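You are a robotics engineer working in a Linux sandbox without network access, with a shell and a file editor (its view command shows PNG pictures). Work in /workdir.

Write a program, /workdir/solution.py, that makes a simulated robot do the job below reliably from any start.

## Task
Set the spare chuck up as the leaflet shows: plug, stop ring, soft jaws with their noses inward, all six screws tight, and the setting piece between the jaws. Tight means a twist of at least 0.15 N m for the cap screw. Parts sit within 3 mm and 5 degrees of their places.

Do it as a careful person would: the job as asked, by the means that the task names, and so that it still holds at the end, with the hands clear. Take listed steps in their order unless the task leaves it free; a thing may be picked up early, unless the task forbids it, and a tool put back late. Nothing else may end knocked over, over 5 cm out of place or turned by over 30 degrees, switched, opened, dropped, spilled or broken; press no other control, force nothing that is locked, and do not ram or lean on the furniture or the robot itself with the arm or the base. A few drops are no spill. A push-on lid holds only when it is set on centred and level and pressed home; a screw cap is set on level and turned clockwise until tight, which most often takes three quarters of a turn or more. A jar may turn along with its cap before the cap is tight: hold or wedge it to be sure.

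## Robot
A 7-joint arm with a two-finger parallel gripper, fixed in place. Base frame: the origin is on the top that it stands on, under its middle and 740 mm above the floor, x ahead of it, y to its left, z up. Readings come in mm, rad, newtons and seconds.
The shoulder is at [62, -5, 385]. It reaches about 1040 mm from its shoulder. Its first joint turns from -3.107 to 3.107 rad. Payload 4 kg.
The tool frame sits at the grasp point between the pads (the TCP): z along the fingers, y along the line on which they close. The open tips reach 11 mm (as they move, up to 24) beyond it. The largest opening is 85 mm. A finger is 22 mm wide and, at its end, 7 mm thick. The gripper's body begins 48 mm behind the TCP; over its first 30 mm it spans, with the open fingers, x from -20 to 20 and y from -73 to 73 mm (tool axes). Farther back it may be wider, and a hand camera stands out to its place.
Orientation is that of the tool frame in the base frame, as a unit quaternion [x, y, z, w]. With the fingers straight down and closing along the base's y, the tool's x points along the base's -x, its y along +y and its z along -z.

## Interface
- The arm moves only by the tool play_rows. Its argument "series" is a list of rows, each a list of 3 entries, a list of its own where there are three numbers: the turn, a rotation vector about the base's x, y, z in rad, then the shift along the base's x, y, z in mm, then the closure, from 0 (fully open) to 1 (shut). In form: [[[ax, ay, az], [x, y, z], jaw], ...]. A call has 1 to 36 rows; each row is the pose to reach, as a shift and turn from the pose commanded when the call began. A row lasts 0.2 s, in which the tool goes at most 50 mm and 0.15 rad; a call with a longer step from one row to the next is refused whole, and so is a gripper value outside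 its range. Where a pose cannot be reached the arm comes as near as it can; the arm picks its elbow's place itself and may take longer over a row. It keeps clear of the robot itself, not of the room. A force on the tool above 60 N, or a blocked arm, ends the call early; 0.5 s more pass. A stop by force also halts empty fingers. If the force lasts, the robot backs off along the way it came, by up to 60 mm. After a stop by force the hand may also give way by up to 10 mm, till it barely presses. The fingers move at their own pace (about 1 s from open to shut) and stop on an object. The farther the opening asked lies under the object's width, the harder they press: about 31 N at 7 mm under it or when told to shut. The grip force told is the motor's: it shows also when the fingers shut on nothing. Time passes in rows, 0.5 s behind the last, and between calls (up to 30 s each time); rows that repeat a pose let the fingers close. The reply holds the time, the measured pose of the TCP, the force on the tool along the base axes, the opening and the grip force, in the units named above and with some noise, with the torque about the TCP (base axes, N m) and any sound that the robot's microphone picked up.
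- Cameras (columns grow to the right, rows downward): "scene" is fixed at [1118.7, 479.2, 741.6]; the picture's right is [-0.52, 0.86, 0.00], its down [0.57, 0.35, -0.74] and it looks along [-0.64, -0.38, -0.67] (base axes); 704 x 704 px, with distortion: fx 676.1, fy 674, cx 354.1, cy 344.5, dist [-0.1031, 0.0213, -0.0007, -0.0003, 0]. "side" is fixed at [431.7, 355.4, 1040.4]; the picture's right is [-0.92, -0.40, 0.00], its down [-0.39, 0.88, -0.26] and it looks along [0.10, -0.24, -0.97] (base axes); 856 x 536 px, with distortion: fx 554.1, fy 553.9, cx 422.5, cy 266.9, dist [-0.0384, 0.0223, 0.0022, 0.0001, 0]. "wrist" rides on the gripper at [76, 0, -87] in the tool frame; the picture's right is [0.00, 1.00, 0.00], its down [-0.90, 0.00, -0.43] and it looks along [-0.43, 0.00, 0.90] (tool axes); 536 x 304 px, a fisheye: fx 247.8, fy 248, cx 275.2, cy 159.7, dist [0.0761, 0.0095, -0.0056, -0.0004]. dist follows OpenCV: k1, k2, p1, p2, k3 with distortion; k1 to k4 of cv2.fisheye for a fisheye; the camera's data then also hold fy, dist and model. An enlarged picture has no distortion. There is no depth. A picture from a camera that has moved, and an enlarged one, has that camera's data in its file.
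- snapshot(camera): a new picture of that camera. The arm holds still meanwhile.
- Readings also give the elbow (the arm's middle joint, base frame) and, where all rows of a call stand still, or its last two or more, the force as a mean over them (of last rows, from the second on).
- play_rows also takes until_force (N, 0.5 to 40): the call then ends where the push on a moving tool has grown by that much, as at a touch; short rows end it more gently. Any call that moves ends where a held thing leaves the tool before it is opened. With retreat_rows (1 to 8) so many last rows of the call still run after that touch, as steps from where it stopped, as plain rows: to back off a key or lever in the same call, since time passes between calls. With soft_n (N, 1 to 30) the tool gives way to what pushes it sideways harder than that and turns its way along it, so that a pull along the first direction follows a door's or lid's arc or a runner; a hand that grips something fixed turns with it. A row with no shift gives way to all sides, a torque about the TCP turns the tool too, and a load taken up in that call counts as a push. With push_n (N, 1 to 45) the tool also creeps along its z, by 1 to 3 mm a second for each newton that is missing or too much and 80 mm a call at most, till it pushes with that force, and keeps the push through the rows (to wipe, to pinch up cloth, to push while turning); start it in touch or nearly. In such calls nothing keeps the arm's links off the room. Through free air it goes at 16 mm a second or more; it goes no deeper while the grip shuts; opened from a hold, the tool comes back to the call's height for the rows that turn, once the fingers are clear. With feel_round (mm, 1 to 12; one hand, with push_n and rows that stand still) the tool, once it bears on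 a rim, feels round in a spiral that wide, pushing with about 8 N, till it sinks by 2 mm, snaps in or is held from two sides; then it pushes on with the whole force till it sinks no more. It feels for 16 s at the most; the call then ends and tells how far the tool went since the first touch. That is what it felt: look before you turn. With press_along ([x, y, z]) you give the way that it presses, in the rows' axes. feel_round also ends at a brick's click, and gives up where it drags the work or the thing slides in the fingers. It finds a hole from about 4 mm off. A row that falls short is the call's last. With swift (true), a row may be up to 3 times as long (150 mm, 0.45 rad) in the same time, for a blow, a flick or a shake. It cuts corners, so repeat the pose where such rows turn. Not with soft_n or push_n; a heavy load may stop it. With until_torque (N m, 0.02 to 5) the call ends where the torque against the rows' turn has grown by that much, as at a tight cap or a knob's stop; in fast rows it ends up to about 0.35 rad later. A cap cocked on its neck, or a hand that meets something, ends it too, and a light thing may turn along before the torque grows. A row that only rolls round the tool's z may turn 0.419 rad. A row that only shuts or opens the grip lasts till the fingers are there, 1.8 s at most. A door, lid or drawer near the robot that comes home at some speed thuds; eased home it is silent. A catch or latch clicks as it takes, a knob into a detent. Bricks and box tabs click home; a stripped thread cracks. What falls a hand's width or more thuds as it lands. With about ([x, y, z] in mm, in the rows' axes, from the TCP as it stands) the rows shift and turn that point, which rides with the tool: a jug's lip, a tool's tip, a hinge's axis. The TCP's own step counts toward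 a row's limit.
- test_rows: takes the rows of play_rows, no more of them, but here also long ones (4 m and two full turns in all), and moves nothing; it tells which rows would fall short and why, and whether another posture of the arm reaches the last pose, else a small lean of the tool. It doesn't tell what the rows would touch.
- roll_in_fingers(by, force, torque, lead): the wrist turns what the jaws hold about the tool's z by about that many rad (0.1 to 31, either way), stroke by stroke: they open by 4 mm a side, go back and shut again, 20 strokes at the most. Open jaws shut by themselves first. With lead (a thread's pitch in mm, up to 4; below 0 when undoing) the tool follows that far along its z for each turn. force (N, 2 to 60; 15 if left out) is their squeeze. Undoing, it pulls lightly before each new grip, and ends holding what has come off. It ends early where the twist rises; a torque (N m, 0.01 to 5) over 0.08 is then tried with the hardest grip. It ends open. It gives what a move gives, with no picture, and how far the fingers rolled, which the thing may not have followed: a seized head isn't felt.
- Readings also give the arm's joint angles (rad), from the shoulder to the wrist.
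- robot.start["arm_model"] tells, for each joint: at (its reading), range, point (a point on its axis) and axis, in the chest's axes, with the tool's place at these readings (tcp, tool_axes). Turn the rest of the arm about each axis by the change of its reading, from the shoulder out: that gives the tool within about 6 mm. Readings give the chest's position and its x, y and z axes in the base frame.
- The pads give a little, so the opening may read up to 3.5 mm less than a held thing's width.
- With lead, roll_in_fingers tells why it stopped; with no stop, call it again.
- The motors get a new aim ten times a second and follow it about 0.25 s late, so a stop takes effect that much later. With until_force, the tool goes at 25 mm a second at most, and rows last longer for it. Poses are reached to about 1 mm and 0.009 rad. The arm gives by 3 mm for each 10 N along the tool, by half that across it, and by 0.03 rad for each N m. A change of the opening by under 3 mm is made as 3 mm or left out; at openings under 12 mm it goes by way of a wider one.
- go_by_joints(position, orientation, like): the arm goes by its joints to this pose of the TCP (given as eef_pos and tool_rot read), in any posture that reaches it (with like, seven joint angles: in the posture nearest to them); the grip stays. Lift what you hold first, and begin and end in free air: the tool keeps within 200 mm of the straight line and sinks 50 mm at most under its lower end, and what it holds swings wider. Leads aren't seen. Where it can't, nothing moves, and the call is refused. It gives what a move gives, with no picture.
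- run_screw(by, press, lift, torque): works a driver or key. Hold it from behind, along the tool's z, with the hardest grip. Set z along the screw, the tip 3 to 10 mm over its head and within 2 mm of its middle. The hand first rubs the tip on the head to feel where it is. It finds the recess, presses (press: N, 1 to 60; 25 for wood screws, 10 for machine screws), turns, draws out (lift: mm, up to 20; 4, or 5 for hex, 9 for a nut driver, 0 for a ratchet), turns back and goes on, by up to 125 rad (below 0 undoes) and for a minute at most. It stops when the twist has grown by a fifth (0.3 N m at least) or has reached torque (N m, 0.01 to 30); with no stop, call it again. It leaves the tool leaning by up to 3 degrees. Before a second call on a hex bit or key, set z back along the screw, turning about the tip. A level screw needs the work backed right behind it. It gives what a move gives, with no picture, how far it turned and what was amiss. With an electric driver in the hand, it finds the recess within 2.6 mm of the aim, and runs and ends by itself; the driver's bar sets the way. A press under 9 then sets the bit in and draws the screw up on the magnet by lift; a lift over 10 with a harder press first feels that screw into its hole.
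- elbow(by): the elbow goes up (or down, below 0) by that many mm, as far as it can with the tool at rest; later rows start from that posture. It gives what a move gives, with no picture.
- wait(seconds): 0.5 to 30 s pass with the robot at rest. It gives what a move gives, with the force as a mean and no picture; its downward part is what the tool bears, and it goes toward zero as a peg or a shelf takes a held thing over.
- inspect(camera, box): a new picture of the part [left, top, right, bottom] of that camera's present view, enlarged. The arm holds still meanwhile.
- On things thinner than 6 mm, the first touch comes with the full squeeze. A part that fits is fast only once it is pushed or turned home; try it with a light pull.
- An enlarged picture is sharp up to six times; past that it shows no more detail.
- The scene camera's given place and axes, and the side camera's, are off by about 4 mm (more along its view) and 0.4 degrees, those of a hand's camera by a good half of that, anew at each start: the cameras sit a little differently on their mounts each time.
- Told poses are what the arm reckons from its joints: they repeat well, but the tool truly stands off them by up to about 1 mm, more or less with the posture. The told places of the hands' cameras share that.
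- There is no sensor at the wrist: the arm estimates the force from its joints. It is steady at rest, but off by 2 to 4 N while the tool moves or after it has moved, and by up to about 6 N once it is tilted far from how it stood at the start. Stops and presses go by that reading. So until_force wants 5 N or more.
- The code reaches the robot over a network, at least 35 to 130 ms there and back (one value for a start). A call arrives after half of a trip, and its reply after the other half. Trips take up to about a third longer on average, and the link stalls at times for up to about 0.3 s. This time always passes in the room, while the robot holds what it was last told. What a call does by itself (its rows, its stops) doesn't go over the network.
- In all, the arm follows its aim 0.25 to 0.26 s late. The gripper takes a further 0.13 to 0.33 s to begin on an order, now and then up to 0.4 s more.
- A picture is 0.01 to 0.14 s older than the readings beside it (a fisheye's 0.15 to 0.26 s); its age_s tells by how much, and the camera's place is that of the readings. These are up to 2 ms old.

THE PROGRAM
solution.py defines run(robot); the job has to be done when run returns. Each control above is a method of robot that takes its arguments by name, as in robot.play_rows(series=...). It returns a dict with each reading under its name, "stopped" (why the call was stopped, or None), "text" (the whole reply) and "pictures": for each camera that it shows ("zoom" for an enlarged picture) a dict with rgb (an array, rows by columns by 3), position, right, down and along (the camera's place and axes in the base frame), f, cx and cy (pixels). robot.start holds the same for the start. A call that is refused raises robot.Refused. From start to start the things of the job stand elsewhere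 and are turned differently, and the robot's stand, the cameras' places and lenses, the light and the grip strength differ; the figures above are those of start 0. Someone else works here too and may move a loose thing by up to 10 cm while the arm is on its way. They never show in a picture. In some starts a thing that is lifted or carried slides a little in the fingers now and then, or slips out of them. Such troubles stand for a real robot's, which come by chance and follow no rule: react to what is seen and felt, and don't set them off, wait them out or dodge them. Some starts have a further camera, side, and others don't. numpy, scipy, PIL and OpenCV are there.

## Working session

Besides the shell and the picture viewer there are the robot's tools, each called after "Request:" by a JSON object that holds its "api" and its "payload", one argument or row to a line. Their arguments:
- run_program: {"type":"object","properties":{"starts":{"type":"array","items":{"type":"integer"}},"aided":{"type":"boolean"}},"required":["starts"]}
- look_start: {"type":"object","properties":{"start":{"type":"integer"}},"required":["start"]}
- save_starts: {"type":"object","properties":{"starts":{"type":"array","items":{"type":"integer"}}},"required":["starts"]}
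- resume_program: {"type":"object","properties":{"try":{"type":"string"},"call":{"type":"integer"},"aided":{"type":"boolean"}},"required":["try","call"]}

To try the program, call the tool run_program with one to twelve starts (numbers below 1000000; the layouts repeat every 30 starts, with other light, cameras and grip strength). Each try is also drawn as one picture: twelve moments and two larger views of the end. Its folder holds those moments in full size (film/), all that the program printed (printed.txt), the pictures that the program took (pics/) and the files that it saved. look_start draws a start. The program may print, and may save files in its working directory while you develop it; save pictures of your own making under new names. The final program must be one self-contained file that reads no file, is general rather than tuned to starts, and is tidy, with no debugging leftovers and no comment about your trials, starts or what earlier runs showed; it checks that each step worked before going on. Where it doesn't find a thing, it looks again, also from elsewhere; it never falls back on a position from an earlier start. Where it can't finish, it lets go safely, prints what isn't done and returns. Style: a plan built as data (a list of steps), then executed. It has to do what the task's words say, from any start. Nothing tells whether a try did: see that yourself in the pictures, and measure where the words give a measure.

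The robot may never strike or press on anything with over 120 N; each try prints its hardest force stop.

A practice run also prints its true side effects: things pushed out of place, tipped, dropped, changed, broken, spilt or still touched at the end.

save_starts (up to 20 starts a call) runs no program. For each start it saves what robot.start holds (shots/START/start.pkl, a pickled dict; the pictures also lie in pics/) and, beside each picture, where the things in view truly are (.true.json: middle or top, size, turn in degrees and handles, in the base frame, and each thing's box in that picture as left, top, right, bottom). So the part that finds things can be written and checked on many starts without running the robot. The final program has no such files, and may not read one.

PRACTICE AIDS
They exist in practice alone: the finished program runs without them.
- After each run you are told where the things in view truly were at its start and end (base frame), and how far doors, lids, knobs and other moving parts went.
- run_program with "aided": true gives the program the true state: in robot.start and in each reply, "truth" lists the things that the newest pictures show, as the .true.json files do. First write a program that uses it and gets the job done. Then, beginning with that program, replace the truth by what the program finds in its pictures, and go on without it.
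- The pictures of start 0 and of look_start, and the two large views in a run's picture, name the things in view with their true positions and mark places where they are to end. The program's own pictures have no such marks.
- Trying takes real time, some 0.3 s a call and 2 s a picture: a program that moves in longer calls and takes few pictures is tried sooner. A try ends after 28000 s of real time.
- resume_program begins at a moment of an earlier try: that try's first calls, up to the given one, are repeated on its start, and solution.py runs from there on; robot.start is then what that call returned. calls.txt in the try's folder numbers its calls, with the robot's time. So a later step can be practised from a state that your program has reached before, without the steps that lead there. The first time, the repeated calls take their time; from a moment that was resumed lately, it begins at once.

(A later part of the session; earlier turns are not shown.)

```bash
cd /workdir && cat src/h_job.py src/x_dev.py build.sh hooks.py lib.py
```

```text
# ---------------------------------------------------------------- the job

HEAD_LOOSE, HEAD_TIGHT = 111.3, 105.7              # heights of a screw's head, dropped in and tight
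SOCKET, PITCH = 4.4, 1.25
STROKE = 246.5 * DEG                               # four flats of the socket and the key's play in it
PHASES = np.array([0, 10, 20, 30, -10, -20]) * DEG
NUDGES = 0.9 * np.array([X, Y, -X, -Y])
TIGHTENING_TORQUE = 0.4


class Job(Handler):
    """The steps of the plan."""

    def __init__(self, robot):
        super().__init__(robot)
        self.chuck = self.key_seat = None
        self.key_sighted = False
        self.floors = {}                           # the heights of the sockets' floors, as last felt

    def wide_views(self):
        """Pictures of the whole bench: those of the start, then new ones with the hand in other places."""
        arm = self.arm
        for camera in arm.corrections:
            yield arm.view(arm.cameras[camera], camera)
        for turn in (0.4, -0.4):
            self.travel(level(0, 0, 60, turn) @ self.home)
            for camera in arm.corrections:
                yield arm.snapshot(camera)

    def spot(self, stance, centre, reach):
        """The pose of a fixture, from the first wide picture that shows it well."""
        for view in self.wide_views():
            seen = sightings(view, stance, centre, reach, self.bench.fixed)
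            if seen and seen[0].score > 0.25:
                return seen[0].pose
        raise Trouble(f"the {stance.name} is not in sight")

    def measure_chuck(self):
        """Finds the chuck and the leaflet, then measures the chuck and the hand's camera from four sides."""
        arm, bench = self.arm, self.bench
        bench.fixed = bench.fixed[:len(ROBOT_STAND)]
        middle = self.spot(CHUCK_BODY, np.zeros(3), 1000)[:3, 3] * (1, 1, 0)
        views = list(itertools.islice(self.wide_views(), len(arm.corrections)))
        leaflet = best_fit(find_leaflet(view, middle) for view in views).pose
        plate = pin_down(views[0], BASE_PLATE, level(*middle), 8, bench.fixed).pose
        if leaflet is None:
            raise Trouble("the leaflet is not in sight")
        front = max((*plate[:3, :2].T, *-plate[:3, :2].T), key=lambda way: way @ (middle - leaflet[:3, 3]))
        bench.frame = level(*middle, heading(front) - np.pi / 2)
        bench.fixed += [LEAFLET.at(leaflet), WALL.at(bench.frame)]

        outward, views, places = heading(middle - arm.linkage.shoulder), [], []
        for bearing in sorted((-60, -140, -220, -300), reverse=arm.joints[6] > 0):
            self.travel(pose(middle + 175 * Z, hand_axes(outward + bearing * DEG)))
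            views.append(arm.look(middle + 75 * Z, 100))
            guess = footing(WHOLE_CHUCK, places[0]) if places else level(*middle)
            places.append(pin_down(views[-1], WHOLE_CHUCK, guess, 12 if places else 22, turning=not places).pose)
            middle = places[0][:3, 3] * (1, 1, 0)
        self.chuck, mount, quality = calibrate(views, places, arm.mount)
        if quality < 0.5:
            raise Trouble("the chuck could not be measured")
        arm.mount, bench.frame[:2, 3] = mount, self.chuck[:2, 3]
        bench.fixed += CHUCK.bodies(self.chuck) + PLATE.bodies(bench.frame)[:1]

    def measure_holder(self, stance):
        """The pose of the screw block or of the key's stand, from a close look."""
        rough = self.spot(stance, self.bench.frame[:3, 3], 600)
        self.overlook(rough[:3, 3] + 20 * Z, 280)
        fit = pin_down(self.close_look(Sighting(stance, rough, 1)), stance, rough, 12)
        if fit.quality < 0.35:
            raise Trouble(f"the {stance.name} could not be measured")
        return fit.pose

    def find_parts(self):
        """Sets the fixed cameras right by the chuck and notes where the parts are."""
        arm, bench = self.arm, self.bench
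        for camera in arm.corrections:
            fit = pin_down(View(arm.cameras[camera]), WHOLE_CHUCK, footing(WHOLE_CHUCK, self.chuck), 18, turning=False)
            arm.corrections[camera] = (self.chuck - fit.pose)[:3, 3] * (fit.quality > FAIR_FIT)
        block, stand = self.measure_holder(SCREW_BLOCK), self.measure_holder(STAND)
        self.key_seat = Seat(KEY_IN_STAND, stand @ KEY_IN_STAND.rest, 1, 34, 0, 17)
        bench.fixed += BLOCK.bodies(block) + KEY_STAND.bodies(stand)
        bench.in_holes = [Sighting(SCREW_IN_BLOCK, block @ level(x, y, HOLE_FLOOR), 0.9) for x, y in BLOCK_HOLES]
        bench.in_holes.append(Sighting(KEY_IN_STAND, self.key_seat.place, 0.9))
        bench.loose = list(bench.in_holes)
        bench.scan(next(self.wide_views()), AS_LAID_OUT)

    def fit_part(self, seat):
        seat = self.fetch(seat.stance.name, seat._replace(place=self.chuck @ seat.place))
        self.confirm(seat, self.set_down(seat))

    def key_at(self, tip, yaw):
        """The tool's pose that holds the key upright with its tip there."""
        return level(*tip, yaw) @ self.load.hold.tool

    def take_key(self):
        """Gets the key into the fingers from its stand, unless it is there, and makes sure where its tip is."""
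        while not self.load or self.load.stance is not KEY_IN_STAND:
            self.key_sighted = False
            seat = self.fetch("key", self.key_seat._replace(turns=24))
            if self.load.stance is not KEY_IN_STAND:
                self.bench.note(Sighting(KEY_IN_STAND, self.set_down(seat), 2, True))
        if not self.key_sighted:
            self.sight_key()
            self.key_sighted = True

    def sight_key(self):
        """Measures how the key lies in the fingers: from the side, half a turn apart, so that the camera's errors cancel."""
        arm, here, bodies = self.arm, self.held[:3, 3], self.bench.bodies()
        eye = camera_pose(arm.cameras["scene"])[:3, 3]

        def poses(tip, aside):
            yaw = heading(eye - tip) + np.pi / 2 + aside * DEG
            return sorted((self.key_at(tip, yaw + half) for half in (0, np.pi)), key=lambda tool: gap(tool, arm.aim)[1])

        for tip in (np.array([*here[:2], terrain(circle(here, 20)[0], bodies).max() + 18]), carry(self.chuck, 135 * Z)):
            aside = cheapest((0, 25, -25), lambda aside: abs(aside) / 6, lambda aside: sum(strain(arm.linkage, tool) for tool in poses(tip, aside)))
            measured = []
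            for tool in poses(tip, aside) if aside is not None else ():
                self.travel(tool)
                view = arm.look(carry(self.held, 55 * Z), 75, "scene")
                view.screens = hand_screens(arm.opening, arm.tool)
                fit = fit_in_fingers(view, KEY, self.held, arm.tool)
                if fit.quality > 0.35:
                    measured.append(inverse(fit.pose) @ arm.tool)
            if len(measured) == 2:
                self.correct_hold(between(*measured, 0.5))
                return
        raise Trouble("the key cannot be made out in the fingers")

    def lower_key(self, point, yaw, hover, depth):
        """Lowers the key's tip from over a point until it touches; gives how far over the point that was."""
        arm = self.arm
        lifted = shifted(arm.aim, max(point[2] + hover - self.held[2, 3], 0) * Z)
        self.expect_free(arm.move(lifted, lifted, self.key_at(point + hover * Z, yaw), rests=1))
        touched = arm.feel_to(self.key_at(point - depth * Z, yaw), force=6, speed=15)
        self.check_grip()
        if not touched:
            raise Trouble("the key's tip meets nothing")
        return self.held[2, 3] - point[2]

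    def touch_off(self, ledge, yaw):
        """Measures how far the key stands out of the fingers, by a touch on a jaw."""
        self.correct_hold(level(0, 0, self.lower_key(ledge, yaw, 22, 12)) @ self.load.hold.tool)

    def tap(self, floor, yaw):
        """Lowers the key into a socket with its floor there; gives how far over that the tip was stopped."""
        return self.lower_key(floor, yaw, max(floor[2] + SOCKET, JAW_TOP) + 3 - floor[2], 5)

    def engage(self, floor, yaw, ledge, in_step):
        """Taps until the key sinks into the socket; gives the place of its tip and its yaw there."""
        height = self.tap(floor, yaw) if in_step else np.inf
        if height < 1.7:
            return floor + height * Z, yaw
        for phases in (PHASES, PHASES + 5 * DEG) * 2:
            self.touch_off(ledge, yaw)
            heights = []
            for nudge, phase in [*((0, phase) for phase in phases), *((nudge, 0) for nudge in NUDGES)]:
                heights.append(self.tap(floor + nudge, yaw + phase))
                if heights[-1] < 1.7:
                    return floor + nudge + heights[-1] * Z, yaw + phase
                if heights[-1] > SOCKET + 1.6:
                    break
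            else:
                floor = floor + 0.7 * NUDGES[np.argmin(heights[-len(NUDGES):])]
        raise Trouble("the key does not find the socket")

    def regrip_key(self, floor, yaw):
        """Takes a fresh grip on a key that has slid down in the fingers, while it stands in the socket."""
        arm, hold = self.arm, self.load.hold
        slid = hold.tool[2, 3] - holds(KEY_IN_STAND)[0].tool[2, 3]
        if slid > 5:
            start = arm.tool
            arm.grip(hold.width + 4)
            arm.move(shifted(self.key_at(floor, yaw), -slid * Z), speed=50, rests=1)
            arm.grip(0)
            self.correct_hold(level(0, 0, (arm.tool - start)[2, 3]) @ hold.tool)
            self.check_grip()

    def tighten(self, spot, ledge):
        """Turns a screw in, stroke by stroke, until the twist rises with its head down on the jaw."""
        self.take_key()
        self.key_sighted = False
        arm, ledge, in_step = self.arm, carry(self.chuck, ledge), False
        floor = carry(self.chuck, (*spot, self.floors.get(spot, HEAD_LOOSE - SOCKET)))
        yaw = heading(floor - arm.linkage.shoulder) + np.pi - heading(-self.load.hold.tool[:3, 0]) + 100 * DEG
        self.bring(self.key_at(ledge + 22 * Z, yaw))
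        for _ in range(14):
            floor, yaw = self.engage(floor, yaw, ledge, in_step)
            self.regrip_key(floor, yaw)
            turns = np.linspace(0, STROKE, 31)[1:]
            stopped = arm.play([self.key_at(floor - PITCH * turn / (2 * np.pi) * Z, yaw - turn) for turn in turns], until_torque=TIGHTENING_TORQUE)
            self.check_grip()
            turn = (yaw - heading(self.held[:3, 0]) + 0.5) % (2 * np.pi) - 0.5 if stopped else STROKE
            floor[2] = self.floors[spot] = floor[2] - PITCH * turn / (2 * np.pi)
            if stopped and floor[2] < HEAD_TIGHT - SOCKET + 1.2:
                self.expect_free(arm.move(shifted(arm.aim, 28 * Z), speed=60))
                self.key_sighted = True
                return
            lifted = shifted(arm.aim, (SOCKET + 3) * Z)
            back = [self.key_at(floor + (SOCKET + 3) * Z, yaw - left) for left in np.arange(0, turn, turns[0])[::-1]]
            self.expect_free(arm.play([lifted] * 2 + back))
            in_step = not stopped
        raise Trouble("the screw does not get tight")

    def return_key(self):
        self.take_key()
        self.key_sighted = False
        fits = best_variant(self.arm.linkage, self.key_seat, self.load.hold, self.bench.bodies()) is not None
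        seat = self.key_seat if fits else self.key_seat._replace(turns=2)
        self.confirm(seat, self.set_down(seat))

    def withdraw(self):
        self.expect_free(self.arm.move(self.raised(self.arm.aim, 200)))

    def give_up(self):
        """Puts down what the fingers hold and takes the hand clear."""
        with contextlib.suppress(Trouble):
            if self.load and self.load.stance is KEY_IN_STAND:
                self.set_down(self.key_seat._replace(turns=2))
        with contextlib.suppress(Trouble):
            if self.load:
                self.put_aside()
        with contextlib.suppress(Trouble):
            self.withdraw()


PIECE_UP, RING_UP, JAW_UP, PLUG_UP = AS_LAID_OUT
JAW_PLACES = [level(0, 0, 0, third) @ level(JAW_RADIUS, 0, MASTER_TOP) for third in THIRDS]
SCREW_SPOTS = [(tuple(carry(place, (x, 0, 0))[:2]), carry(place, (np.mean(JAW_HOLES), 0, JAW_TOP - MASTER_TOP)))
               for place in JAW_PLACES for x in JAW_HOLES]

Step = namedtuple("Step", "what action arguments", defaults=[()])
PLAN = [
    Step("find and measure the chuck", Job.measure_chuck),
    Step("find the parts", Job.find_parts),
    Step("put the plug in the bore", Job.fit_part, [Seat(PLUG_UP, level(0, 0, 54), 24, 16, 0, 2.5)]),
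    Step("put the stop ring on the plug", Job.fit_part, [Seat(RING_UP, level(0, 0, FACE), 24, 14, 5, 2.5)]),
    *[Step(f"set soft jaw {number}, nose inward", Job.fit_part, [Seat(JAW_UP, place, 1, 3, 0, 1.7)])
      for number, place in enumerate(JAW_PLACES, 1)],
    *[Step(f"put in screw {number}", Job.fit_part, [Seat(SCREW_IN_BLOCK, level(*spot, HEAD_LOOSE - 33), 24, 29, 7, 3)])
      for number, (spot, _) in enumerate(SCREW_SPOTS, 1)],
    Step("take the key", Job.take_key),
    *[Step(f"tighten screw {number}", Job.tighten, spots) for number, spots in enumerate(SCREW_SPOTS, 1)],
    Step("put the key back in its stand", Job.return_key),
    Step("put the setting piece between the jaws", Job.fit_part, [Seat(PIECE_UP, level(0, 0, 86), 24, 21, 0, 2.5)]),
    Step("take the hand clear", Job.withdraw),
]
TRIES = 5


def run(robot):
    job = Job(robot)
    for index, step in enumerate(PLAN):
        for _ in range(TRIES):
            try:
                step.action(job, *step.arguments)
                break
            except Trouble as trouble:
                print(f"Trying to {step.what}: {trouble}.")
        else:
            job.give_up()
            print("Not done:", "; ".join(left.what for left in PLAN[index:]))
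            return
    print("The chuck is set up.")

# dev hooks
import pickle, time, sys
np.set_printoptions(precision=2, suppress=True, linewidth=190)
_count = [0]
def overlay(v, sh, T, screens=(), k=1.0):
    im = cv2.resize((255*(v.rgb[:, :, ::-1]/255.)**.7).astype(np.uint8), None, fx=k, fy=k, interpolation=cv2.INTER_CUBIC)
    for u in (v.project(carry(T, sh.visible(T, v.eye, [*v.screens, *screens])[0]))+.5)*k-.5:
        cv2.circle(im, tuple(int(x) for x in np.clip(np.round(u), -9999, 9999)), 1, (0, 255, 0), -1)
    return im
def show(tag, v, sh, T, screens=()):
    _count[0] += 1
    cv2.imwrite('o%03d_%s.jpg' % (_count[0], tag.replace(' ', '_')), overlay(v, sh, T, screens))
    return _count[0]
def brief(T): return '%s rv%s' % (T[:3, 3].round(2), np.degrees(rotvec(T[:3, :3])).round(1))
def hand(T): return '%s yaw%.0f tilt%.0f' % (T[:3, 3].round(1), np.degrees(heading(T[:3, 1])) - 90, np.degrees(np.arcsin(-T[2, 0])))
SHAPES = {id(v): k for k, v in list(globals().items()) if isinstance(v, Shape)}
#!/bin/bash
# usage: build.sh dev ["SKIP=(...)"] | final
cd /workdir
case $1 in
 dev) (cat src/[a-w]_*.py src/x_dev.py; echo "$2"; cat hooks.py $3) > solution.py;;
 final) cat src/[a-w]_*.py > solution.py;;
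esac
python3 -m py_compile solution.py && wc -l solution.py

# dev run hooks
_calls = [0]; _fits = []; _job = [None]; _print = print
_log = open('log.txt', 'w', buffering=1)
def log(*a): _print(*a, file=_log)
def print(*a): log(*a); _print(' '.join(a)[:110])
_call = Arm.call
def call(self, control, aim, **a):
    r = _call(self, control, aim, **a); g = self.reading; _calls[0] += 1
    extra = [l[:60] for l in g['text'].split('\n') if any(w in l.lower() for w in ('sound', 'hear', 'thud', 'click', 'crack'))]
    log('    #%d t%.1f %s%s %s e%s F%s Mz%.2f w%.1f q3,7%s %s %s' % (_calls[0], g['time_s'], control[:4], len(a.get('series', ())) or '', hand(self.tool), (self.tool - aim)[:3, 3].round(1), g['force'], g['moment'][2], g['grip_width'], self.joints[[2, 6]].round(1), (r or '')[:70], extra or ''))
    return r
Arm.call = call
_view = Arm.view
def view(self, picture, camera):
    _calls[0] += picture is not self.cameras[camera]; v = _view(self, picture, camera); v.n = _calls[0]; return v
Arm.view = view
_named = {k: v for k, v in list(globals().items()) if isinstance(v, (Shape, Stance))}
_named.update({'%s%d' % (k, i): s for k in ('TOPPLED',) for i, s in enumerate(globals()[k])})
_ids = {id(v): k for k, v in _named.items()}
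_classes = {k: v for k, v in list(globals().items()) if isinstance(v, type) and v.__module__ == __name__}
class _P(pickle.Pickler):
    def persistent_id(self, o):
        if type(o).__name__ == 'Robot': return 'robot'
        if isinstance(o, type) and _classes.get(o.__name__) is o: return 'class ' + o.__name__
        return _ids.get(id(o))
def record(tag, v, **k):
    a = _job[0].arm
    if hasattr(v, 'n'): _fits.append(dict(tag=tag, jpg=cv2.imencode('.png', v.rgb)[1], pose=v.pose, focal=v.focal, centre=v.centre, tool=a.tool, opening=a.opening, n=v.n, **k))
def keep(tag, v, sh, guess, fit, screens, note=''):
    n = show('%s_%s' % (tag, SHAPES.get(id(sh))), v, sh, fit[0], screens); a = _job[0].arm
    R = a.tool[:3, :3] if tag in ('check_hold', 'sight_key') else np.eye(3)
    log('  o%03d %s %s q%.2f at %s d%s dr%s %s' % (n, tag, SHAPES.get(id(sh)), fit[1], brief(fit[0]), R.T @ (carry(fit[0], sh.middle) - carry(guess, sh.middle)), np.degrees(R.T @ rotvec(fit[0][:3, :3] @ guess[:3, :3].T)).round(1), note))
    record(tag, v, shape=SHAPES.get(id(sh)), guess=guess, fit=tuple(fit), bodies=[b.corners.astype(np.float32) for b in screens])
_refine = refine
def refine(view, shape, guess, *a, **k):
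    fit = _refine(view, shape, guess, *a, **k); f = sys._getframe(1); who = f.f_code.co_name
    if who == 'examine': keep('examine6', view, shape, guess, fit, k.get('screens', ()))
    return fit
_bf = best_fit
def best_fit(fits):
    fit = _bf(fits); f = sys._getframe(1)
    if f.f_code.co_name == 'confirm': L = f.f_locals; keep('confirm', L['view'], L['shape'], L['place'], fit, L['bodies'], 'gap %.1f' % gap(fit.pose, L['place'])[0])
    return fit
_pin = pin_down
def pin_down(view, stance, guess, reach, screens=(), **k):
    fit = _pin(view, stance, guess, reach, screens, **k); who = sys._getframe(1).f_code.co_name
    if who != 'sightings': keep(who, view, stance.shape, guess @ stance.rest, fit, screens)
    return fit
def _wrapfit(fn):
    def f(view, s, bodies, *a):
        t = time.process_time(); r = fn(view, s, bodies, *a)
        keep(fn.__name__, view, s.stance.shape, s.pose, (r.pose, r.score), bodies, '%s<-%s %.2f cpu%.1f' % (_ids[id(r.stance)], _ids[id(s.stance)], s.score, time.process_time() - t)); _fits[-1]['stance'] = _ids[id(s.stance)]; return r
    return f
level_fit, leaning_fit = _wrapfit(level_fit), _wrapfit(leaning_fit)
_ep = edge_peaks
def edge_peaks(view, stance, centre, reach, bodies):
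    t = time.process_time(); r = _ep(view, stance, centre, reach, bodies)
    log('  peaks', _ids[id(stance)], 'cpu%.1f' % (time.process_time() - t), ['%s %.2f' % (anchor(p).round(), p.score) for p in sorted(r, key=lambda p: -p.score)[:4]])
    if stance is stances_of(stance.name)[0]:
        _count[0] += 1; cv2.imwrite('o%03d_overlook.jpg' % _count[0], view.rgb[..., ::-1]); record('overlook', view, shape=stance.name, point=centre, reach=reach, bodies=[b.corners.astype(np.float32) for b in bodies])
    return r
_fif = fit_in_fingers
def fit_in_fingers(view, shape, expected, tool):
    fit = _fif(view, shape, expected, tool); keep(sys._getframe(1).f_code.co_name, view, shape, expected, fit, ()); return fit
_cal = calibrate
def calibrate(*a):
    r = _cal(*a); log('  chuck', brief(r[0]), 'mount', brief(r[1]), 'q%.2f' % r[2]); return r
_scan = Bench.scan
def scan(self, view, stances, *a):
    t = time.process_time(); _scan(self, view, stances, *a)
    log('  scan %.1fs' % (time.process_time() - t), ['%s %s %.2f' % (_ids[id(s.stance)], s.pose[:2, 3].round(), s.score) for s in self.loose if s.stance is not SCREW_IN_BLOCK])
Bench.scan = scan
_ph = Handler.plan_hold
def plan_hold(self, s, seat):
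    t = time.process_time(); r = _ph(self, s, seat)
    log('  plan', _ids[id(s.stance)], r and ('w%.0f %s -> %s %s drop%d' % (r[1].width, hand(r[0] @ r[1].tool), _ids[id(r[2].stance)], r[2].place[:3, 3].round(), r[2].drop)), 'cpu%.1f' % (time.process_time() - t)); return r
Handler.plan_hold = plan_hold
_lk = Job.lower_key
def lower_key(self, point, yaw, hover, depth):
    d = _lk(self, point, yaw, hover, depth); log('  %s %s yaw %.0f height %.1f' % ('touch_off' if hover == 22 else 'tap', point, np.degrees(yaw), d)); return d
Job.lower_key = lower_key
_swing = Arm.swing_to; _rng = [None]; _drop = [None]
def swing_to(self, goal, joints, *a):
    job = _job[0]
    if _drop[0] is not None and job.load:
        length = gap(self.aim, goal)[0]
        if length > _drop[0]:
            q = self.joints + (joints - self.joints) * _drop[0] / length; _drop[0] = None
            _swing(self, self.linkage.forward(q), q); log('  DEV DROP at', job.held[:3, 3].round()); self.grip(job.load.hold.width + 8); self.grip(0); return 'dev drop'
        _drop[0] -= length
    return _swing(self, goal, joints, *a)
Arm.swing_to = swing_to
_take = Handler.take
def take(self, s, hold):
    _take(self, s, hold); name = s.stance.name; D = globals().get('DROPS', {})
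    if _rng[0] is None: _rng[0] = np.random.default_rng(int(self.arm.cameras['scene']['rgb'].sum()) + globals().get('SEED', 0))
    _drop[0] = _rng[0].uniform(0, 330) if not s.fallen and _rng[0].random() < D.get(name, 0) else None
Handler.take = take
def logged(step):
    def action(job, *a):
        _job[0] = job; log('== %s  (call %d, t %.0f, wall %.0f)' % (step.what, _calls[0], job.arm.reading['time_s'], time.time() - _t0))
        with open('state%03d.pkl' % _calls[0], 'wb') as f: _P(f).dump((step.what, job))
        step.action(job, *a)
    return step._replace(action=action)
_t0 = time.time()
if 'SKIP' in globals(): PLAN = [s for s in PLAN if not any(w in s.what for w in SKIP)]
PLAN = [logged(s) for s in PLAN]
_run = run
def run(robot):
    global PLAN, Job
    if 'RESUME' in globals():
        class U(pickle.Unpickler):
            def persistent_load(self, k): return robot if k == 'robot' else _classes[k[6:]] if k.startswith('class ') else _named[k]
        what, job = U(open('/workdir/runs/%s/state%03d.pkl' % RESUME, 'rb')).load(); _calls[0] = RESUME[1]
        PLAN = PLAN[[s.what for s in PLAN].index(what):]; Job = lambda robot: job
    try: _run(robot)
    finally: pickle.dump(_fits, open('fits.pkl', 'wb')); log('wall', time.time() - _t0, 'cpu', time.process_time())
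import pickle,glob,json,sys
sys.path.insert(0,"/workdir")
exec(''.join(open(f).read() for f in sorted(glob.glob('/workdir/src/[a-w]_*.py'))+['/workdir/src/x_dev.py']))
from mont import mont
STARTS=list(range(18))+[48]+list(range(19,30))
def load(s):
    st=pickle.load(open(f'/workdir/shots/{s}/start.pkl','rb')); T={}
    for f in glob.glob(f'/workdir/shots/{s}/pics/*.true.json'):
        for t in json.load(open(f))['things']: T[(t['name'],tuple(t['centre']))]=t
    return st,list(T.values())
def fits(pattern, tag=None, shape=None):
    for f in sorted(glob.glob('/workdir/runs/%s/fits.pkl' % pattern)):
        for r in pickle.load(open(f,'rb')):
            if (tag and r['tag']!=tag) or (shape and r['shape']!=shape): continue
            v=View.__new__(View); v.rgb=cv2.imdecode(r['jpg'],1); v.pose=r['pose']; v.focal=r['focal']; v.centre=r['centre']; v.size=np.array(v.rgb.shape[1::-1])
            v.tones=cv2.GaussianBlur(16*np.sqrt(v.rgb.astype(np.float32)),(0,0),0.9); v.tool=r['tool']; v.screens=hand_screens(r['opening'],r['tool']); r['run']=f.split('/')[-2]
            yield v,r
```

```bash
cd /workdir && grep -n "==" runs/017_start13/log.txt | head -40; awk '/== put in screw 1/,/== put in screw 2/' runs/017_start13/log.txt | cut -c1-210 | head -90
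```

```text
1:== find and measure the chuck  (call 0, t 0, wall 0)
16:== find the parts  (call 12, t 24, wall 19)
26:== put the plug in the bore  (call 20, t 34, wall 36)
56:== put the plug in the bore  (call 46, t 79, wall 64)
79:== put the plug in the bore  (call 64, t 106, wall 88)
107:== put the stop ring on the plug  (call 86, t 138, wall 117)
129:== set soft jaw 1, nose inward  (call 105, t 165, wall 136)
149:== set soft jaw 2, nose inward  (call 122, t 192, wall 159)
170:== set soft jaw 3, nose inward  (call 140, t 226, wall 186)
191:== put in screw 1  (call 158, t 259, wall 210)
237:== put in screw 1  (call 200, t 315, wall 260)
266:== put in screw 2  (call 228, t 348, wall 294)
286:== put in screw 3  (call 245, t 374, wall 312)
310:== put in screw 4  (call 266, t 402, wall 334)
330:== put in screw 5  (call 283, t 425, wall 350)
349:== put in screw 6  (call 299, t 448, wall 367)
370:== put the setting piece between the jaws  (call 317, t 472, wall 385)
390:== take the hand clear  (call 334, t 502, wall 406)
== put in screw 1  (call 158, t 259, wall 210)
  plan SCREW_IN_BLOCK w13 [274.9  97.4  55.9] yaw-165 tilt6 -> SCREW_IN_BLOCK [560.  13.  78.] drop7 cpu0.4
    #159 t263.6 go_b [279.4  98.9 152. ] yaw-165 tilt6 e[-0.1  0.3  0.1] F[-0.3, 0.1, -2.3] Mz-0.12 w36.8 q3,7[-0.  -0.1]  
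    #160 t264.8 play3 [278.9  98.1 100.2] yaw-165 tilt6 e[-0.6 -0.5 -0.5] F[0.3, -0.5, -0.2] Mz-0.18 w36.8 q3,7[-0.  -0.1]  
    #161 t265.9 play1 [279.   98.2 100.8] yaw-165 tilt6 e[-0.5 -0.4  0.1] F[0.5, 0.0, -0.1] Mz-0.14 w21.5 q3,7[-0.  -0.1]  
  o040 examine SCREW q0.81 at [272.19  96.72   6.  ] rv[-0.  -0.   3.3] d[-0.66 -0.09  0.  ] dr[-0.  -0.   3.3] 
  plan SCREW_IN_BLOCK w13 [274.2  97.4  55.9] yaw-162 tilt6 -> SCREW_IN_BLOCK [560.  13.  78.] drop7 cpu0.1
    #163 t267.0 play1 [278.3  98.8 100.8] yaw-162 tilt6 e[-0.4 -0.1  0.1] F[-0.5, -0.2, -0.1] Mz-0.21 w21.5 q3,7[-0.  -0.1]  
    #164 t269.6 play10 [274.1  97.   55.7] yaw-162 tilt6 e[-0.1 -0.4 -0.2] F[0.2, -0.2, 0.2] Mz-0.26 w21.5 q3,7[-0.  -0.1]  
    #165 t271.0 play1 [274.3  97.2  55.8] yaw-162 tilt6 e[ 0.1 -0.2 -0.1] F[0.0, 0.4, 0.0] Mz-0.20 w12.8 q3,7[-0.  -0.1]  
    #166 t272.1 play3 [273.9  97.2  95.9] yaw-162 tilt6 e[-0.3 -0.2 -0. ] F[-0.2, -0.3, -1.5] Mz-0.16 w12.8 q3,7[-0.  -0.1]  
    #167 t273.3 play1 [273.6  96.9 119.7] yaw-162 tilt6 e[-0.6 -0.5 -0.1] F[0.3, -0.7, -1.1] Mz-0.14 w12.8 q3,7[-0.  -0.1]  
    #168 t275.0 go_b [386.  149.5 119.2] yaw-180 tilt6 e[-0.2 -0.1 -0.6] F[0.0, -0.6, 0.5] Mz-0.02 w12.8 q3,7[ 0.  -0.3]  
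    #169 t276.7 go_b [504.9 112.2 101.2] yaw-180 tilt6 e[ 0.6 -0.5 -0.6] F[-0.5, -0.6, -0.2] Mz-0.18 w12.8 q3,7[ 0.  -0.2]  
    #170 t277.9 play3 [504.4 112.3 178.5] yaw-180 tilt6 e[ 0.1 -0.4  0.7] F[0.8, -0.5, -1.4] Mz-0.18 w12.8 q3,7[ 0.  -0.2]  
    #171 t279.4 go_b [561.6  13.  177.4] yaw-180 tilt6 e[-0.2 -0.1 -0.4] F[-0.6, 1.4, -0.8] Mz-0.08 w12.8 q3,7[ 0. -0.]  
    #172 t280.4 play2 [562.3  12.9 169.8] yaw-180 tilt6 e[ 0.5 -0.2 -0.3] F[-0.4, 0.2, -0.9] Mz-0.12 w12.8 q3,7[ 0. -0.]  
  o041 check_hold SCREW q0.71 at [558.91  13.11 118.8 ] rv[  0.3  -0.3 -15.1] d[-1.25 -0.19  1.33] dr[ 0.4  0.2 -0. ] 
    #174 t282.1 play4 [563.3  12.7 162.1] yaw-180 tilt6 e[-0.1 -0.5 -0.2] F[-0.6, 0.2, -0.6] Mz-0.21 w12.8 q3,7[ 0. -0.]  
    #175 t284.4 play9 [562.9  13.4 146.3] yaw-180 tilt6 e[-0.5  0.2 10. ] F[-1.3, 0.1, -0.7] Mz-0.19 w12.8 q3,7[ 0. -0.] stopped in row 9: the force on the tool changed by as much as was aske 
    #176 t285.4 play2 [563.2  13.3 172.1] yaw-180 tilt6 e[-0.2  0.1  0.8] F[-0.1, 0.3, -0.2] Mz-0.10 w12.8 q3,7[ 0. -0.]  
  o042 check_hold SCREW q0.80 at [557.18  13.27 118.14] rv[  0.5  -0.9 -15.1] d[-2.3   0.    3.25] dr[ 0.5  0.9 -0.1] 
    #178 t287.1 play4 [565.6  13.8 165. ] yaw-180 tilt7 e[-0.1  0.3 -0.1] F[-0.3, -0.9, -0.9] Mz-0.07 w12.8 q3,7[ 0. -0.]  
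    #179 t289.4 play9 [565.9  13.5 147.9] yaw-180 tilt7 e[ 0.2 -0.   8.8] F[-1.2, -1.5, 2.0] Mz-0.20 w12.8 q3,7[ 0. -0.] stopped in row 9: the force on the tool changed by as much as was aske 
    #180 t290.4 play2 [566.   13.7 174.3] yaw-180 tilt7 e[0.3 0.2 0.2] F[-1.3, 0.2, -0.3] Mz-0.15 w12.8 q3,7[ 0. -0.]  
  o043 check_hold SCREW q0.76 at [559.61  13.26 121.29] rv[  0.1   0.5 -15.1] d[ 0.55  0.03 -0.91] dr[ 0.3 -0.4 -0. ] 
    #182 t292.0 play4 [566.8  13.6 164.5] yaw-180 tilt7 e[-0.2 -0.  -0.3] F[0.0, 0.3, -0.4] Mz-0.11 w12.8 q3,7[ 0. -0.]  
    #183 t294.4 play9 [566.9  14.2 147.7] yaw-180 tilt7 e[-0.1  0.6  8.9] F[0.1, 0.3, 0.7] Mz0.01 w12.8 q3,7[ 0. -0.] stopped in row 9: the force on the tool changed by as much as was aske 
    #184 t295.3 play2 [567.4  13.5 173.9] yaw-180 tilt7 e[ 0.4 -0.1  0.1] F[-0.1, 0.7, -0.2] Mz-0.03 w12.8 q3,7[ 0. -0.]  
  o044 check_hold SCREW q0.76 at [561.49  12.84 121.06] rv[ -0.1   0.2 -15.1] d[ 0.44 -0.01 -0.68] dr[ 0.2 -0.3 -0. ] 
    #186 t297.0 play4 [565.5  12.6 164.8] yaw-180 tilt7 e[-0.3 -0.2  0.3] F[-0.5, -0.5, 0.7] Mz-0.11 w12.8 q3,7[ 0. -0.]  
    #187 t299.4 play9 [566.3  12.9 147.9] yaw-180 tilt7 e[0.5 0.1 9.4] F[-0.6, -0.3, -0.5] Mz0.05 w12.8 q3,7[ 0. -0.] stopped in row 9: the force on the tool changed by as much as was aske 
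    #188 t300.4 play2 [565.8  12.4 173.3] yaw-180 tilt7 e[ 0.  -0.4 -0.2] F[0.0, -0.6, -1.9] Mz-0.21 w12.8 q3,7[ 0. -0.]  
  o045 check_hold SCREW q0.77 at [559.45  11.71 120.43] rv[ -0.2   0.9 -15.1] d[-0.03  0.02 -0.28] dr[ 0.1 -0.9 -0. ] 
    #190 t302.1 play4 [565.4  14.4 163.8] yaw-180 tilt6 e[-0.1 -0.2 -0.6] F[-0.6, 1.1, 0.0] Mz0.02 w12.8 q3,7[ 0. -0.]  
    #191 t304.4 play9 [564.9  14.4 147.5] yaw-180 tilt6 e[-0.6 -0.2  9.1] F[-1.1, 0.2, -0.6] Mz-0.14 w12.8 q3,7[ 0. -0.] stopped in row 9: the force on the tool changed by as much as was aske 
    #192 t305.4 play2 [565.4  14.3 173.9] yaw-180 tilt6 e[-0.1 -0.3  0.5] F[0.8, 0.5, -1.5] Mz-0.20 w12.8 q3,7[ 0. -0.]  
  o046 check_hold SCREW q0.82 at [560.35  13.53 121.88] rv[  0.   -1.4 -15.1] d[ 0.1   0.15 -1.07] dr[-0.1  1.2  0. ] 
    #194 t307.0 play4 [563.9  13.9 163.6] yaw-180 tilt7 e[-0.   0.2 -0.2] F[0.5, 0.8, 0.0] Mz-0.06 w12.8 q3,7[ 0. -0.]  
    #195 t309.4 play9 [563.9  14.2 145.7] yaw-180 tilt7 e[-0.   0.5  7.9] F[-1.4, 0.0, -1.3] Mz-0.10 w12.8 q3,7[ 0. -0.] stopped in row 9: the force on the tool changed by as much as was aske 
    #196 t310.4 play2 [564.  14. 173.] yaw-180 tilt7 e[0.1 0.3 0.2] F[0.4, 0.8, -0.9] Mz-0.29 w12.8 q3,7[ 0. -0.]  
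  o047 check_hold SCREW q0.79 at [557.82  13.15 120.98] rv[ -0.3   0.1 -15.1] d[-0.2   0.07 -0.44] dr[-0.1 -0.3  0. ] 
    #198 t312.1 play4 [566.9  14.  163.8] yaw-180 tilt7 e[-0.6  0.3  0.2] F[-0.4, 0.2, 0.7] Mz-0.12 w12.8 q3,7[ 0. -0.]  
    #199 t313.9 play9 [567.7  14.2 154.6] yaw-180 tilt7 e[ 0.2  0.5 17. ] F[-0.5, 0.1, -0.3] Mz-0.15 w12.8 q3,7[ 0. -0.] stopped in row 6: the force on the tool changed by as much as was aske 
    #200 t314.9 play2 [568.3  13.8 173.3] yaw-180 tilt7 e[0.8 0.1 0.7] F[-0.3, -0.2, -1.6] Mz-0.18 w12.8 q3,7[ 0. -0.]  
Trying to put in screw 1: the screw does not go into its place.
== put in screw 1  (call 200, t 315, wall 260)
    #201 t315.8 go_b [565.5  13.7 172.4] yaw-180 tilt7 e[-0.2 -0.  -0.2] F[0.2, 0.0, -0.1] Mz-0.14 w12.8 q3,7[ 0. -0.]  
    #202 t316.9 wait [565.7  13.7 172.7] yaw-180 tilt7 e[-0.  -0.   0.1] F[0.4, -0.1, -0.1] Mz-0.15 w12.8 q3,7[ 0. -0.]  
  o048 check_hold SCREW q0.79 at [558.97  12.84 120.7 ] rv[ -0.5   1.2 -15.2] d[-0.33  0.04 -0.21] dr[-0.1 -1.2  0. ] 
    #204 t318.6 play4 [565.6  13.8 163.5] yaw-180 tilt6 e[0.1 0.1 0. ] F[0.3, -0.4, 1.0] Mz0.03 w12.8 q3,7[ 0. -0.]  
    #205 t321.0 play9 [565.7  13.9 146.9] yaw-180 tilt6 e[0.2 0.2 9.4] F[0.4, 0.0, 0.0] Mz-0.05 w12.8 q3,7[ 0. -0.] stopped in row 9: the force on the tool changed by as much as was aske 
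    #206 t322.0 play2 [566.   13.7 172.4] yaw-180 tilt6 e[ 0.5 -0.  -0.1] F[0.1, 0.2, -1.0] Mz-0.14 w12.8 q3,7[ 0. -0.]  
  o049 check_hold SCREW q0.81 at [559.92  12.91 120.37] rv[ -0.3   0.6 -15.2] d[-0.14  0.03 -0.16] dr[-0.  -0.7 -0. ] 
    #208 t323.6 play4 [564.8  13.7 163.1] yaw-180 tilt6 e[ 0.4 -0.  -0.3] F[1.0, -0.4, -0.2] Mz-0.03 w12.8 q3,7[ 0. -0.]  
    #209 t326.0 play9 [564.3  13.8 145.3] yaw-180 tilt6 e[-0.1  0.1  7.9] F[0.9, -0.3, -0.9] Mz-0.03 w12.8 q3,7[ 0. -0.] stopped in row 9: the force on the tool changed by as much as was aske 
    #210 t327.0 play2 [564.6  13.6 173.2] yaw-180 tilt6 e[ 0.2 -0.1  0.8] F[0.4, -0.3, -2.0] Mz-0.14 w12.8 q3,7[ 0. -0.]  
  o050 check_hold SCREW q0.76 at [558.46  12.82 121.29] rv[ -0.4   1.3 -15.1] d[-0.11  0.01 -0.22] dr[-0.  -1.3 -0. ] 
    #212 t328.7 play4 [565.7  14.  163.7] yaw-180 tilt5 e[-0.2  0.3  0.3] F[-1.1, -1.4, 0.1] Mz-0.16 w12.8 q3,7[ 0. -0.]  
    #213 t331.0 play9 [565.5  13.4 146.8] yaw-180 tilt5 e[-0.4 -0.3  9.4] F[-0.7, 1.4, 1.2] Mz-0.13 w12.8 q3,7[ 0. -0.] stopped in row 9: the force on the tool changed by as much as was aske 
    #214 t332.0 play2 [565.7  13.4 172.8] yaw-180 tilt5 e[-0.2 -0.3  0.4] F[0.1, 0.3, -1.5] Mz-0.22 w12.8 q3,7[ 0. -0.]  
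  o051 check_hold SCREW q0.79 at [560.02  12.7  120.68] rv[ -0.2   0.5 -15.1] d[-0.22  0.02  0.05] dr[ 0.  -0.5 -0. ] 
    #216 t333.7 play4 [565.2  12.5 162.9] yaw-180 tilt5 e[ 0.3 -0.4 -0.5] F[-0.1, 0.5, -0.6] Mz0.17 w12.8 q3,7[ 0. -0.]  
    #217 t336.0 play9 [564.4  13.3 146.4] yaw-180 tilt5 e[-0.5  0.4  9. ] F[0.1, -0.1, 0.3] Mz-0.13 w12.8 q3,7[ 0. -0.] stopped in row 9: the force on the tool changed by as much as was aske 
    #218 t337.0 play2 [565.   12.5 173.1] yaw-180 tilt5 e[ 0.1 -0.4  0.7] F[0.2, 0.3, -1.6] Mz-0.18 w12.8 q3,7[ 0. -0.]  
  o052 check_hold SCREW q0.78 at [559.4   11.78 121.1 ] rv[ -0.3   0.7 -15.1] d[-0.01 -0.01 -0.11] dr[-0.1 -0.5  0. ] 
    #220 t338.6 play4 [564.6  14.5 163.5] yaw-180 tilt4 e[-0.2 -0.1  0.1] F[1.0, -0.5, 0.3] Mz-0.10 w12.8 q3,7[ 0. -0.]  
    #221 t341.0 play9 [565.   14.6 147. ] yaw-180 tilt4 e[ 0.2 -0.   9.6] F[-0.3, 0.5, 0.1] Mz-0.16 w12.8 q3,7[ 0. -0.] stopped in row 9: the force on the tool changed by as much as was aske 
    #222 t342.0 play2 [565.1  14.8 172.4] yaw-180 tilt4 e[ 0.3  0.2 -0. ] F[-0.6, -0.3, -1.5] Mz0.01 w12.8 q3,7[ 0. -0.]  
  o053 check_hold SCREW q0.71 at [560.16  14.17 120.87] rv[ -0.2   1.  -15.2] d[ 0.26  0.02 -0.61] dr[-0.  -1.3  0. ] 
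    #224 t343.6 play4 [561.8  13.6 163.1] yaw-180 tilt4 e[-0.6 -0.1 -0.1] F[-0.5, 0.4, -1.0] Mz-0.06 w12.8 q3,7[ 0. -0.]  
    #225 t346.0 play9 [562.2  13.8 136.7] yaw-180 tilt4 e[-0.2  0.1 -0.5] F[-0.4, 0.6, 0.9] Mz-0.11 w12.8 q3,7[ 0. -0.]  
    #226 t347.2 play1 [562.2  14.2 136.8] yaw-180 tilt4 e[-0.2  0.5 -0.4] F[0.8, 0.0, -0.6] Mz-0.14 w19.5 q3,7[ 0. -0.]  
    #227 t348.3 play3 [562.2  13.4 182. ] yaw-180 tilt4 e[-0.2 -0.3 -0.2] F[0.1, -0.8, -0.3] Mz-0.23 w19.5 q3,7[ 0. -0.]  
  o054 confirm SCREW q0.78 at [559.24  13.29  78.97] rv[ -0.    0.4 -15.1] d[-0.36  0.11  0.67] dr[-0.   0.4 -0. ] gap 0.8
== put in screw 2  (call 228, t 348, wall 294)
```

```bash
cd /workdir && ls runs | tr '\n' ' '; echo; for f in runs/017_*/log.txt; do echo $f; grep check_hold $f | sed -E 's/ +o[0-9]+ check_hold //; s/at .*\] d\[/d[/' | awk 'NR<=22' ; done | cut -c1-90
```

```text
003_start0 004_start0 005_start0 006_start0 007_start0 008_start0 009_start0 010_start0 011_start0 012_start0 013_start0 014_start0 015_start1 015_start2 016_start10 016_start11 016_start13 016_start14 016_start17 016_start29 016_start3 016_start4 016_start5 016_start6 016_start7 016_start9 017_start13 017_start4 017_start5 017_start8 
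runs/017_start13/log.txt
PLUG q0.77 d[-0.5   0.11  0.33] dr[0.1 0.1 0. ] 
PLUG q0.77 d[-0.21  0.08  0.09] dr[0.1 0.1 0. ] 
PLUG q0.71 d[-0.61  0.12  0.52] dr[0.  0.2 0. ] 
PLUG q0.71 d[-0.5   0.1   0.49] dr[0.  0.4 0. ] 
PLUG q0.70 d[-0.26  0.04  0.27] dr[0.  0.4 0. ] 
RING q0.78 d[-0.59  0.12  0.07] dr[-0.   0.3  0. ] 
JAW q0.83 d[ 0.18  0.17 -0.29] dr[-0.   0.5  0.1] 
JAW q0.88 d[-0.44  0.15 -0.15] dr[ 0.1  0.2 -0.1] 
JAW q0.92 d[-0.67  0.16  0.26] dr[ 0.3  0.5 -0. ] 
SCREW q0.71 d[-1.25 -0.19  1.33] dr[ 0.4  0.2 -0. ] 
SCREW q0.80 d[-2.3   0.    3.25] dr[ 0.5  0.9 -0.1] 
SCREW q0.76 d[ 0.55  0.03 -0.91] dr[ 0.3 -0.4 -0. ] 
SCREW q0.76 d[ 0.44 -0.01 -0.68] dr[ 0.2 -0.3 -0. ] 
SCREW q0.77 d[-0.03  0.02 -0.28] dr[ 0.1 -0.9 -0. ] 
SCREW q0.82 d[ 0.1   0.15 -1.07] dr[-0.1  1.2  0. ] 
SCREW q0.79 d[-0.2   0.07 -0.44] dr[-0.1 -0.3  0. ] 
SCREW q0.79 d[-0.33  0.04 -0.21] dr[-0.1 -1.2  0. ] 
SCREW q0.81 d[-0.14  0.03 -0.16] dr[-0.  -0.7 -0. ] 
SCREW q0.76 d[-0.11  0.01 -0.22] dr[-0.  -1.3 -0. ] 
SCREW q0.79 d[-0.22  0.02  0.05] dr[ 0.  -0.5 -0. ] 
SCREW q0.78 d[-0.01 -0.01 -0.11] dr[-0.1 -0.5  0. ] 
SCREW q0.71 d[ 0.26  0.02 -0.61] dr[-0.  -1.3  0. ] 
runs/017_start4/log.txt
runs/017_start5/log.txt
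PLUG q0.79 d[-0.41  0.02  0.07] dr[-0.   0.2 -0. ] 
PLUG q0.76 d[-0.62  0.02  0.38] dr[-0.1  0.3 -0. ] 
PLUG q0.79 d[-0.37  0.03  0.28] dr[-0.1  0.4 -0. ] 
PLUG q0.76 d[-0.14 -0.01  0.38] dr[-0.   0.3 -0. ] 
PLUG q0.75 d[-0.12 -0.    0.27] dr[ 0.   0.2 -0. ] 
RING q0.84 d[-0.03  0.    0.08] dr[0.1 0.7 0. ] 
JAW q0.92 d[ 0.35  0.01 -0.32] dr[ 0.   0.7 -0.1] 
JAW q0.91 d[0.05 0.01 3.07] dr[-0.1  0.1 -0.3] 
JAW q0.92 d[-0.05 -0.01 -0.  ] dr[ 0.   0.2 -0.2] 
SCREW q0.75 d[-0.09  0.22  0.97] dr[-0.2 -0.8  0. ] 
SCREW q0.82 d[-1.84 -0.11  4.31] dr[ 0.5  1.8 -0. ] 
SCREW q0.82 d[-0.09  0.04  0.05] dr[ 0.2  0.1 -0. ] 
SCREW q0.74 d[-0.38  0.05 -0.12] dr[-0.1 -0.8 -0. ] 
SCREW q0.84 d[-0.72 -0.26 -0.05] dr[ 0.3 -0.8 -0. ] 
SCREW q0.77 d[-0.32 -0.3  -0.14] dr[ 0.4 -0.9 -0. ] 
SCREW q0.80 d[-0.43 -0.35 -0.19] dr[ 0.5 -0.8  0. ] 
PIECE q0.90 d[ 0.03 -0.05 -0.41] dr[ 0.2  0.5 -0.1] 
runs/017_start8/log.txt
PLUG q0.87 d[0.61 0.   0.42] dr[-0.   0.4 -0. ] 
PLUG q0.79 d[ 1.   -0.02  0.13] dr[-0.   4.7  0. ] 
RING q0.83 d[-0.14 -0.02 -0.09] dr[0.  0.5 0. ] 
JAW q0.90 d[ 0.28 -0.01 -0.7 ] dr[-0.1  0.9 -0.3] 
JAW q0.92 d[-0.19 -0.04 -0.12] dr[-0.   0.3 -0.3] 
JAW q0.95 d[-0.08 -0.04  0.03] dr[-0.   0.6 -0.2] 
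SCREW q0.78 d[-0.81 -0.24  0.61] dr[ 0.1  0.3 -0. ] 
SCREW q0.79 d[-0.49 -0.13  0.06] dr[ 0.1 -1.5 -0. ] 
SCREW q0.81 d[-0.59 -0.21  0.68] dr[ 0.4 -0.2  0. ] 
SCREW q0.76 d[-0.96 -0.03  0.5 ] dr[-0.   0.1  0. ] 
SCREW q0.84 d[-0.51 -0.11 -0.07] dr[ 0.1 -0.5  0. ] 
SCREW q0.80 d[-0.44 -0.34  0.6 ] dr[ 0.6 -0.2  0. ] 
SCREW q0.75 d[-0.5  -0.31  0.72] dr[ 0.   0.9 -0.4] 
```

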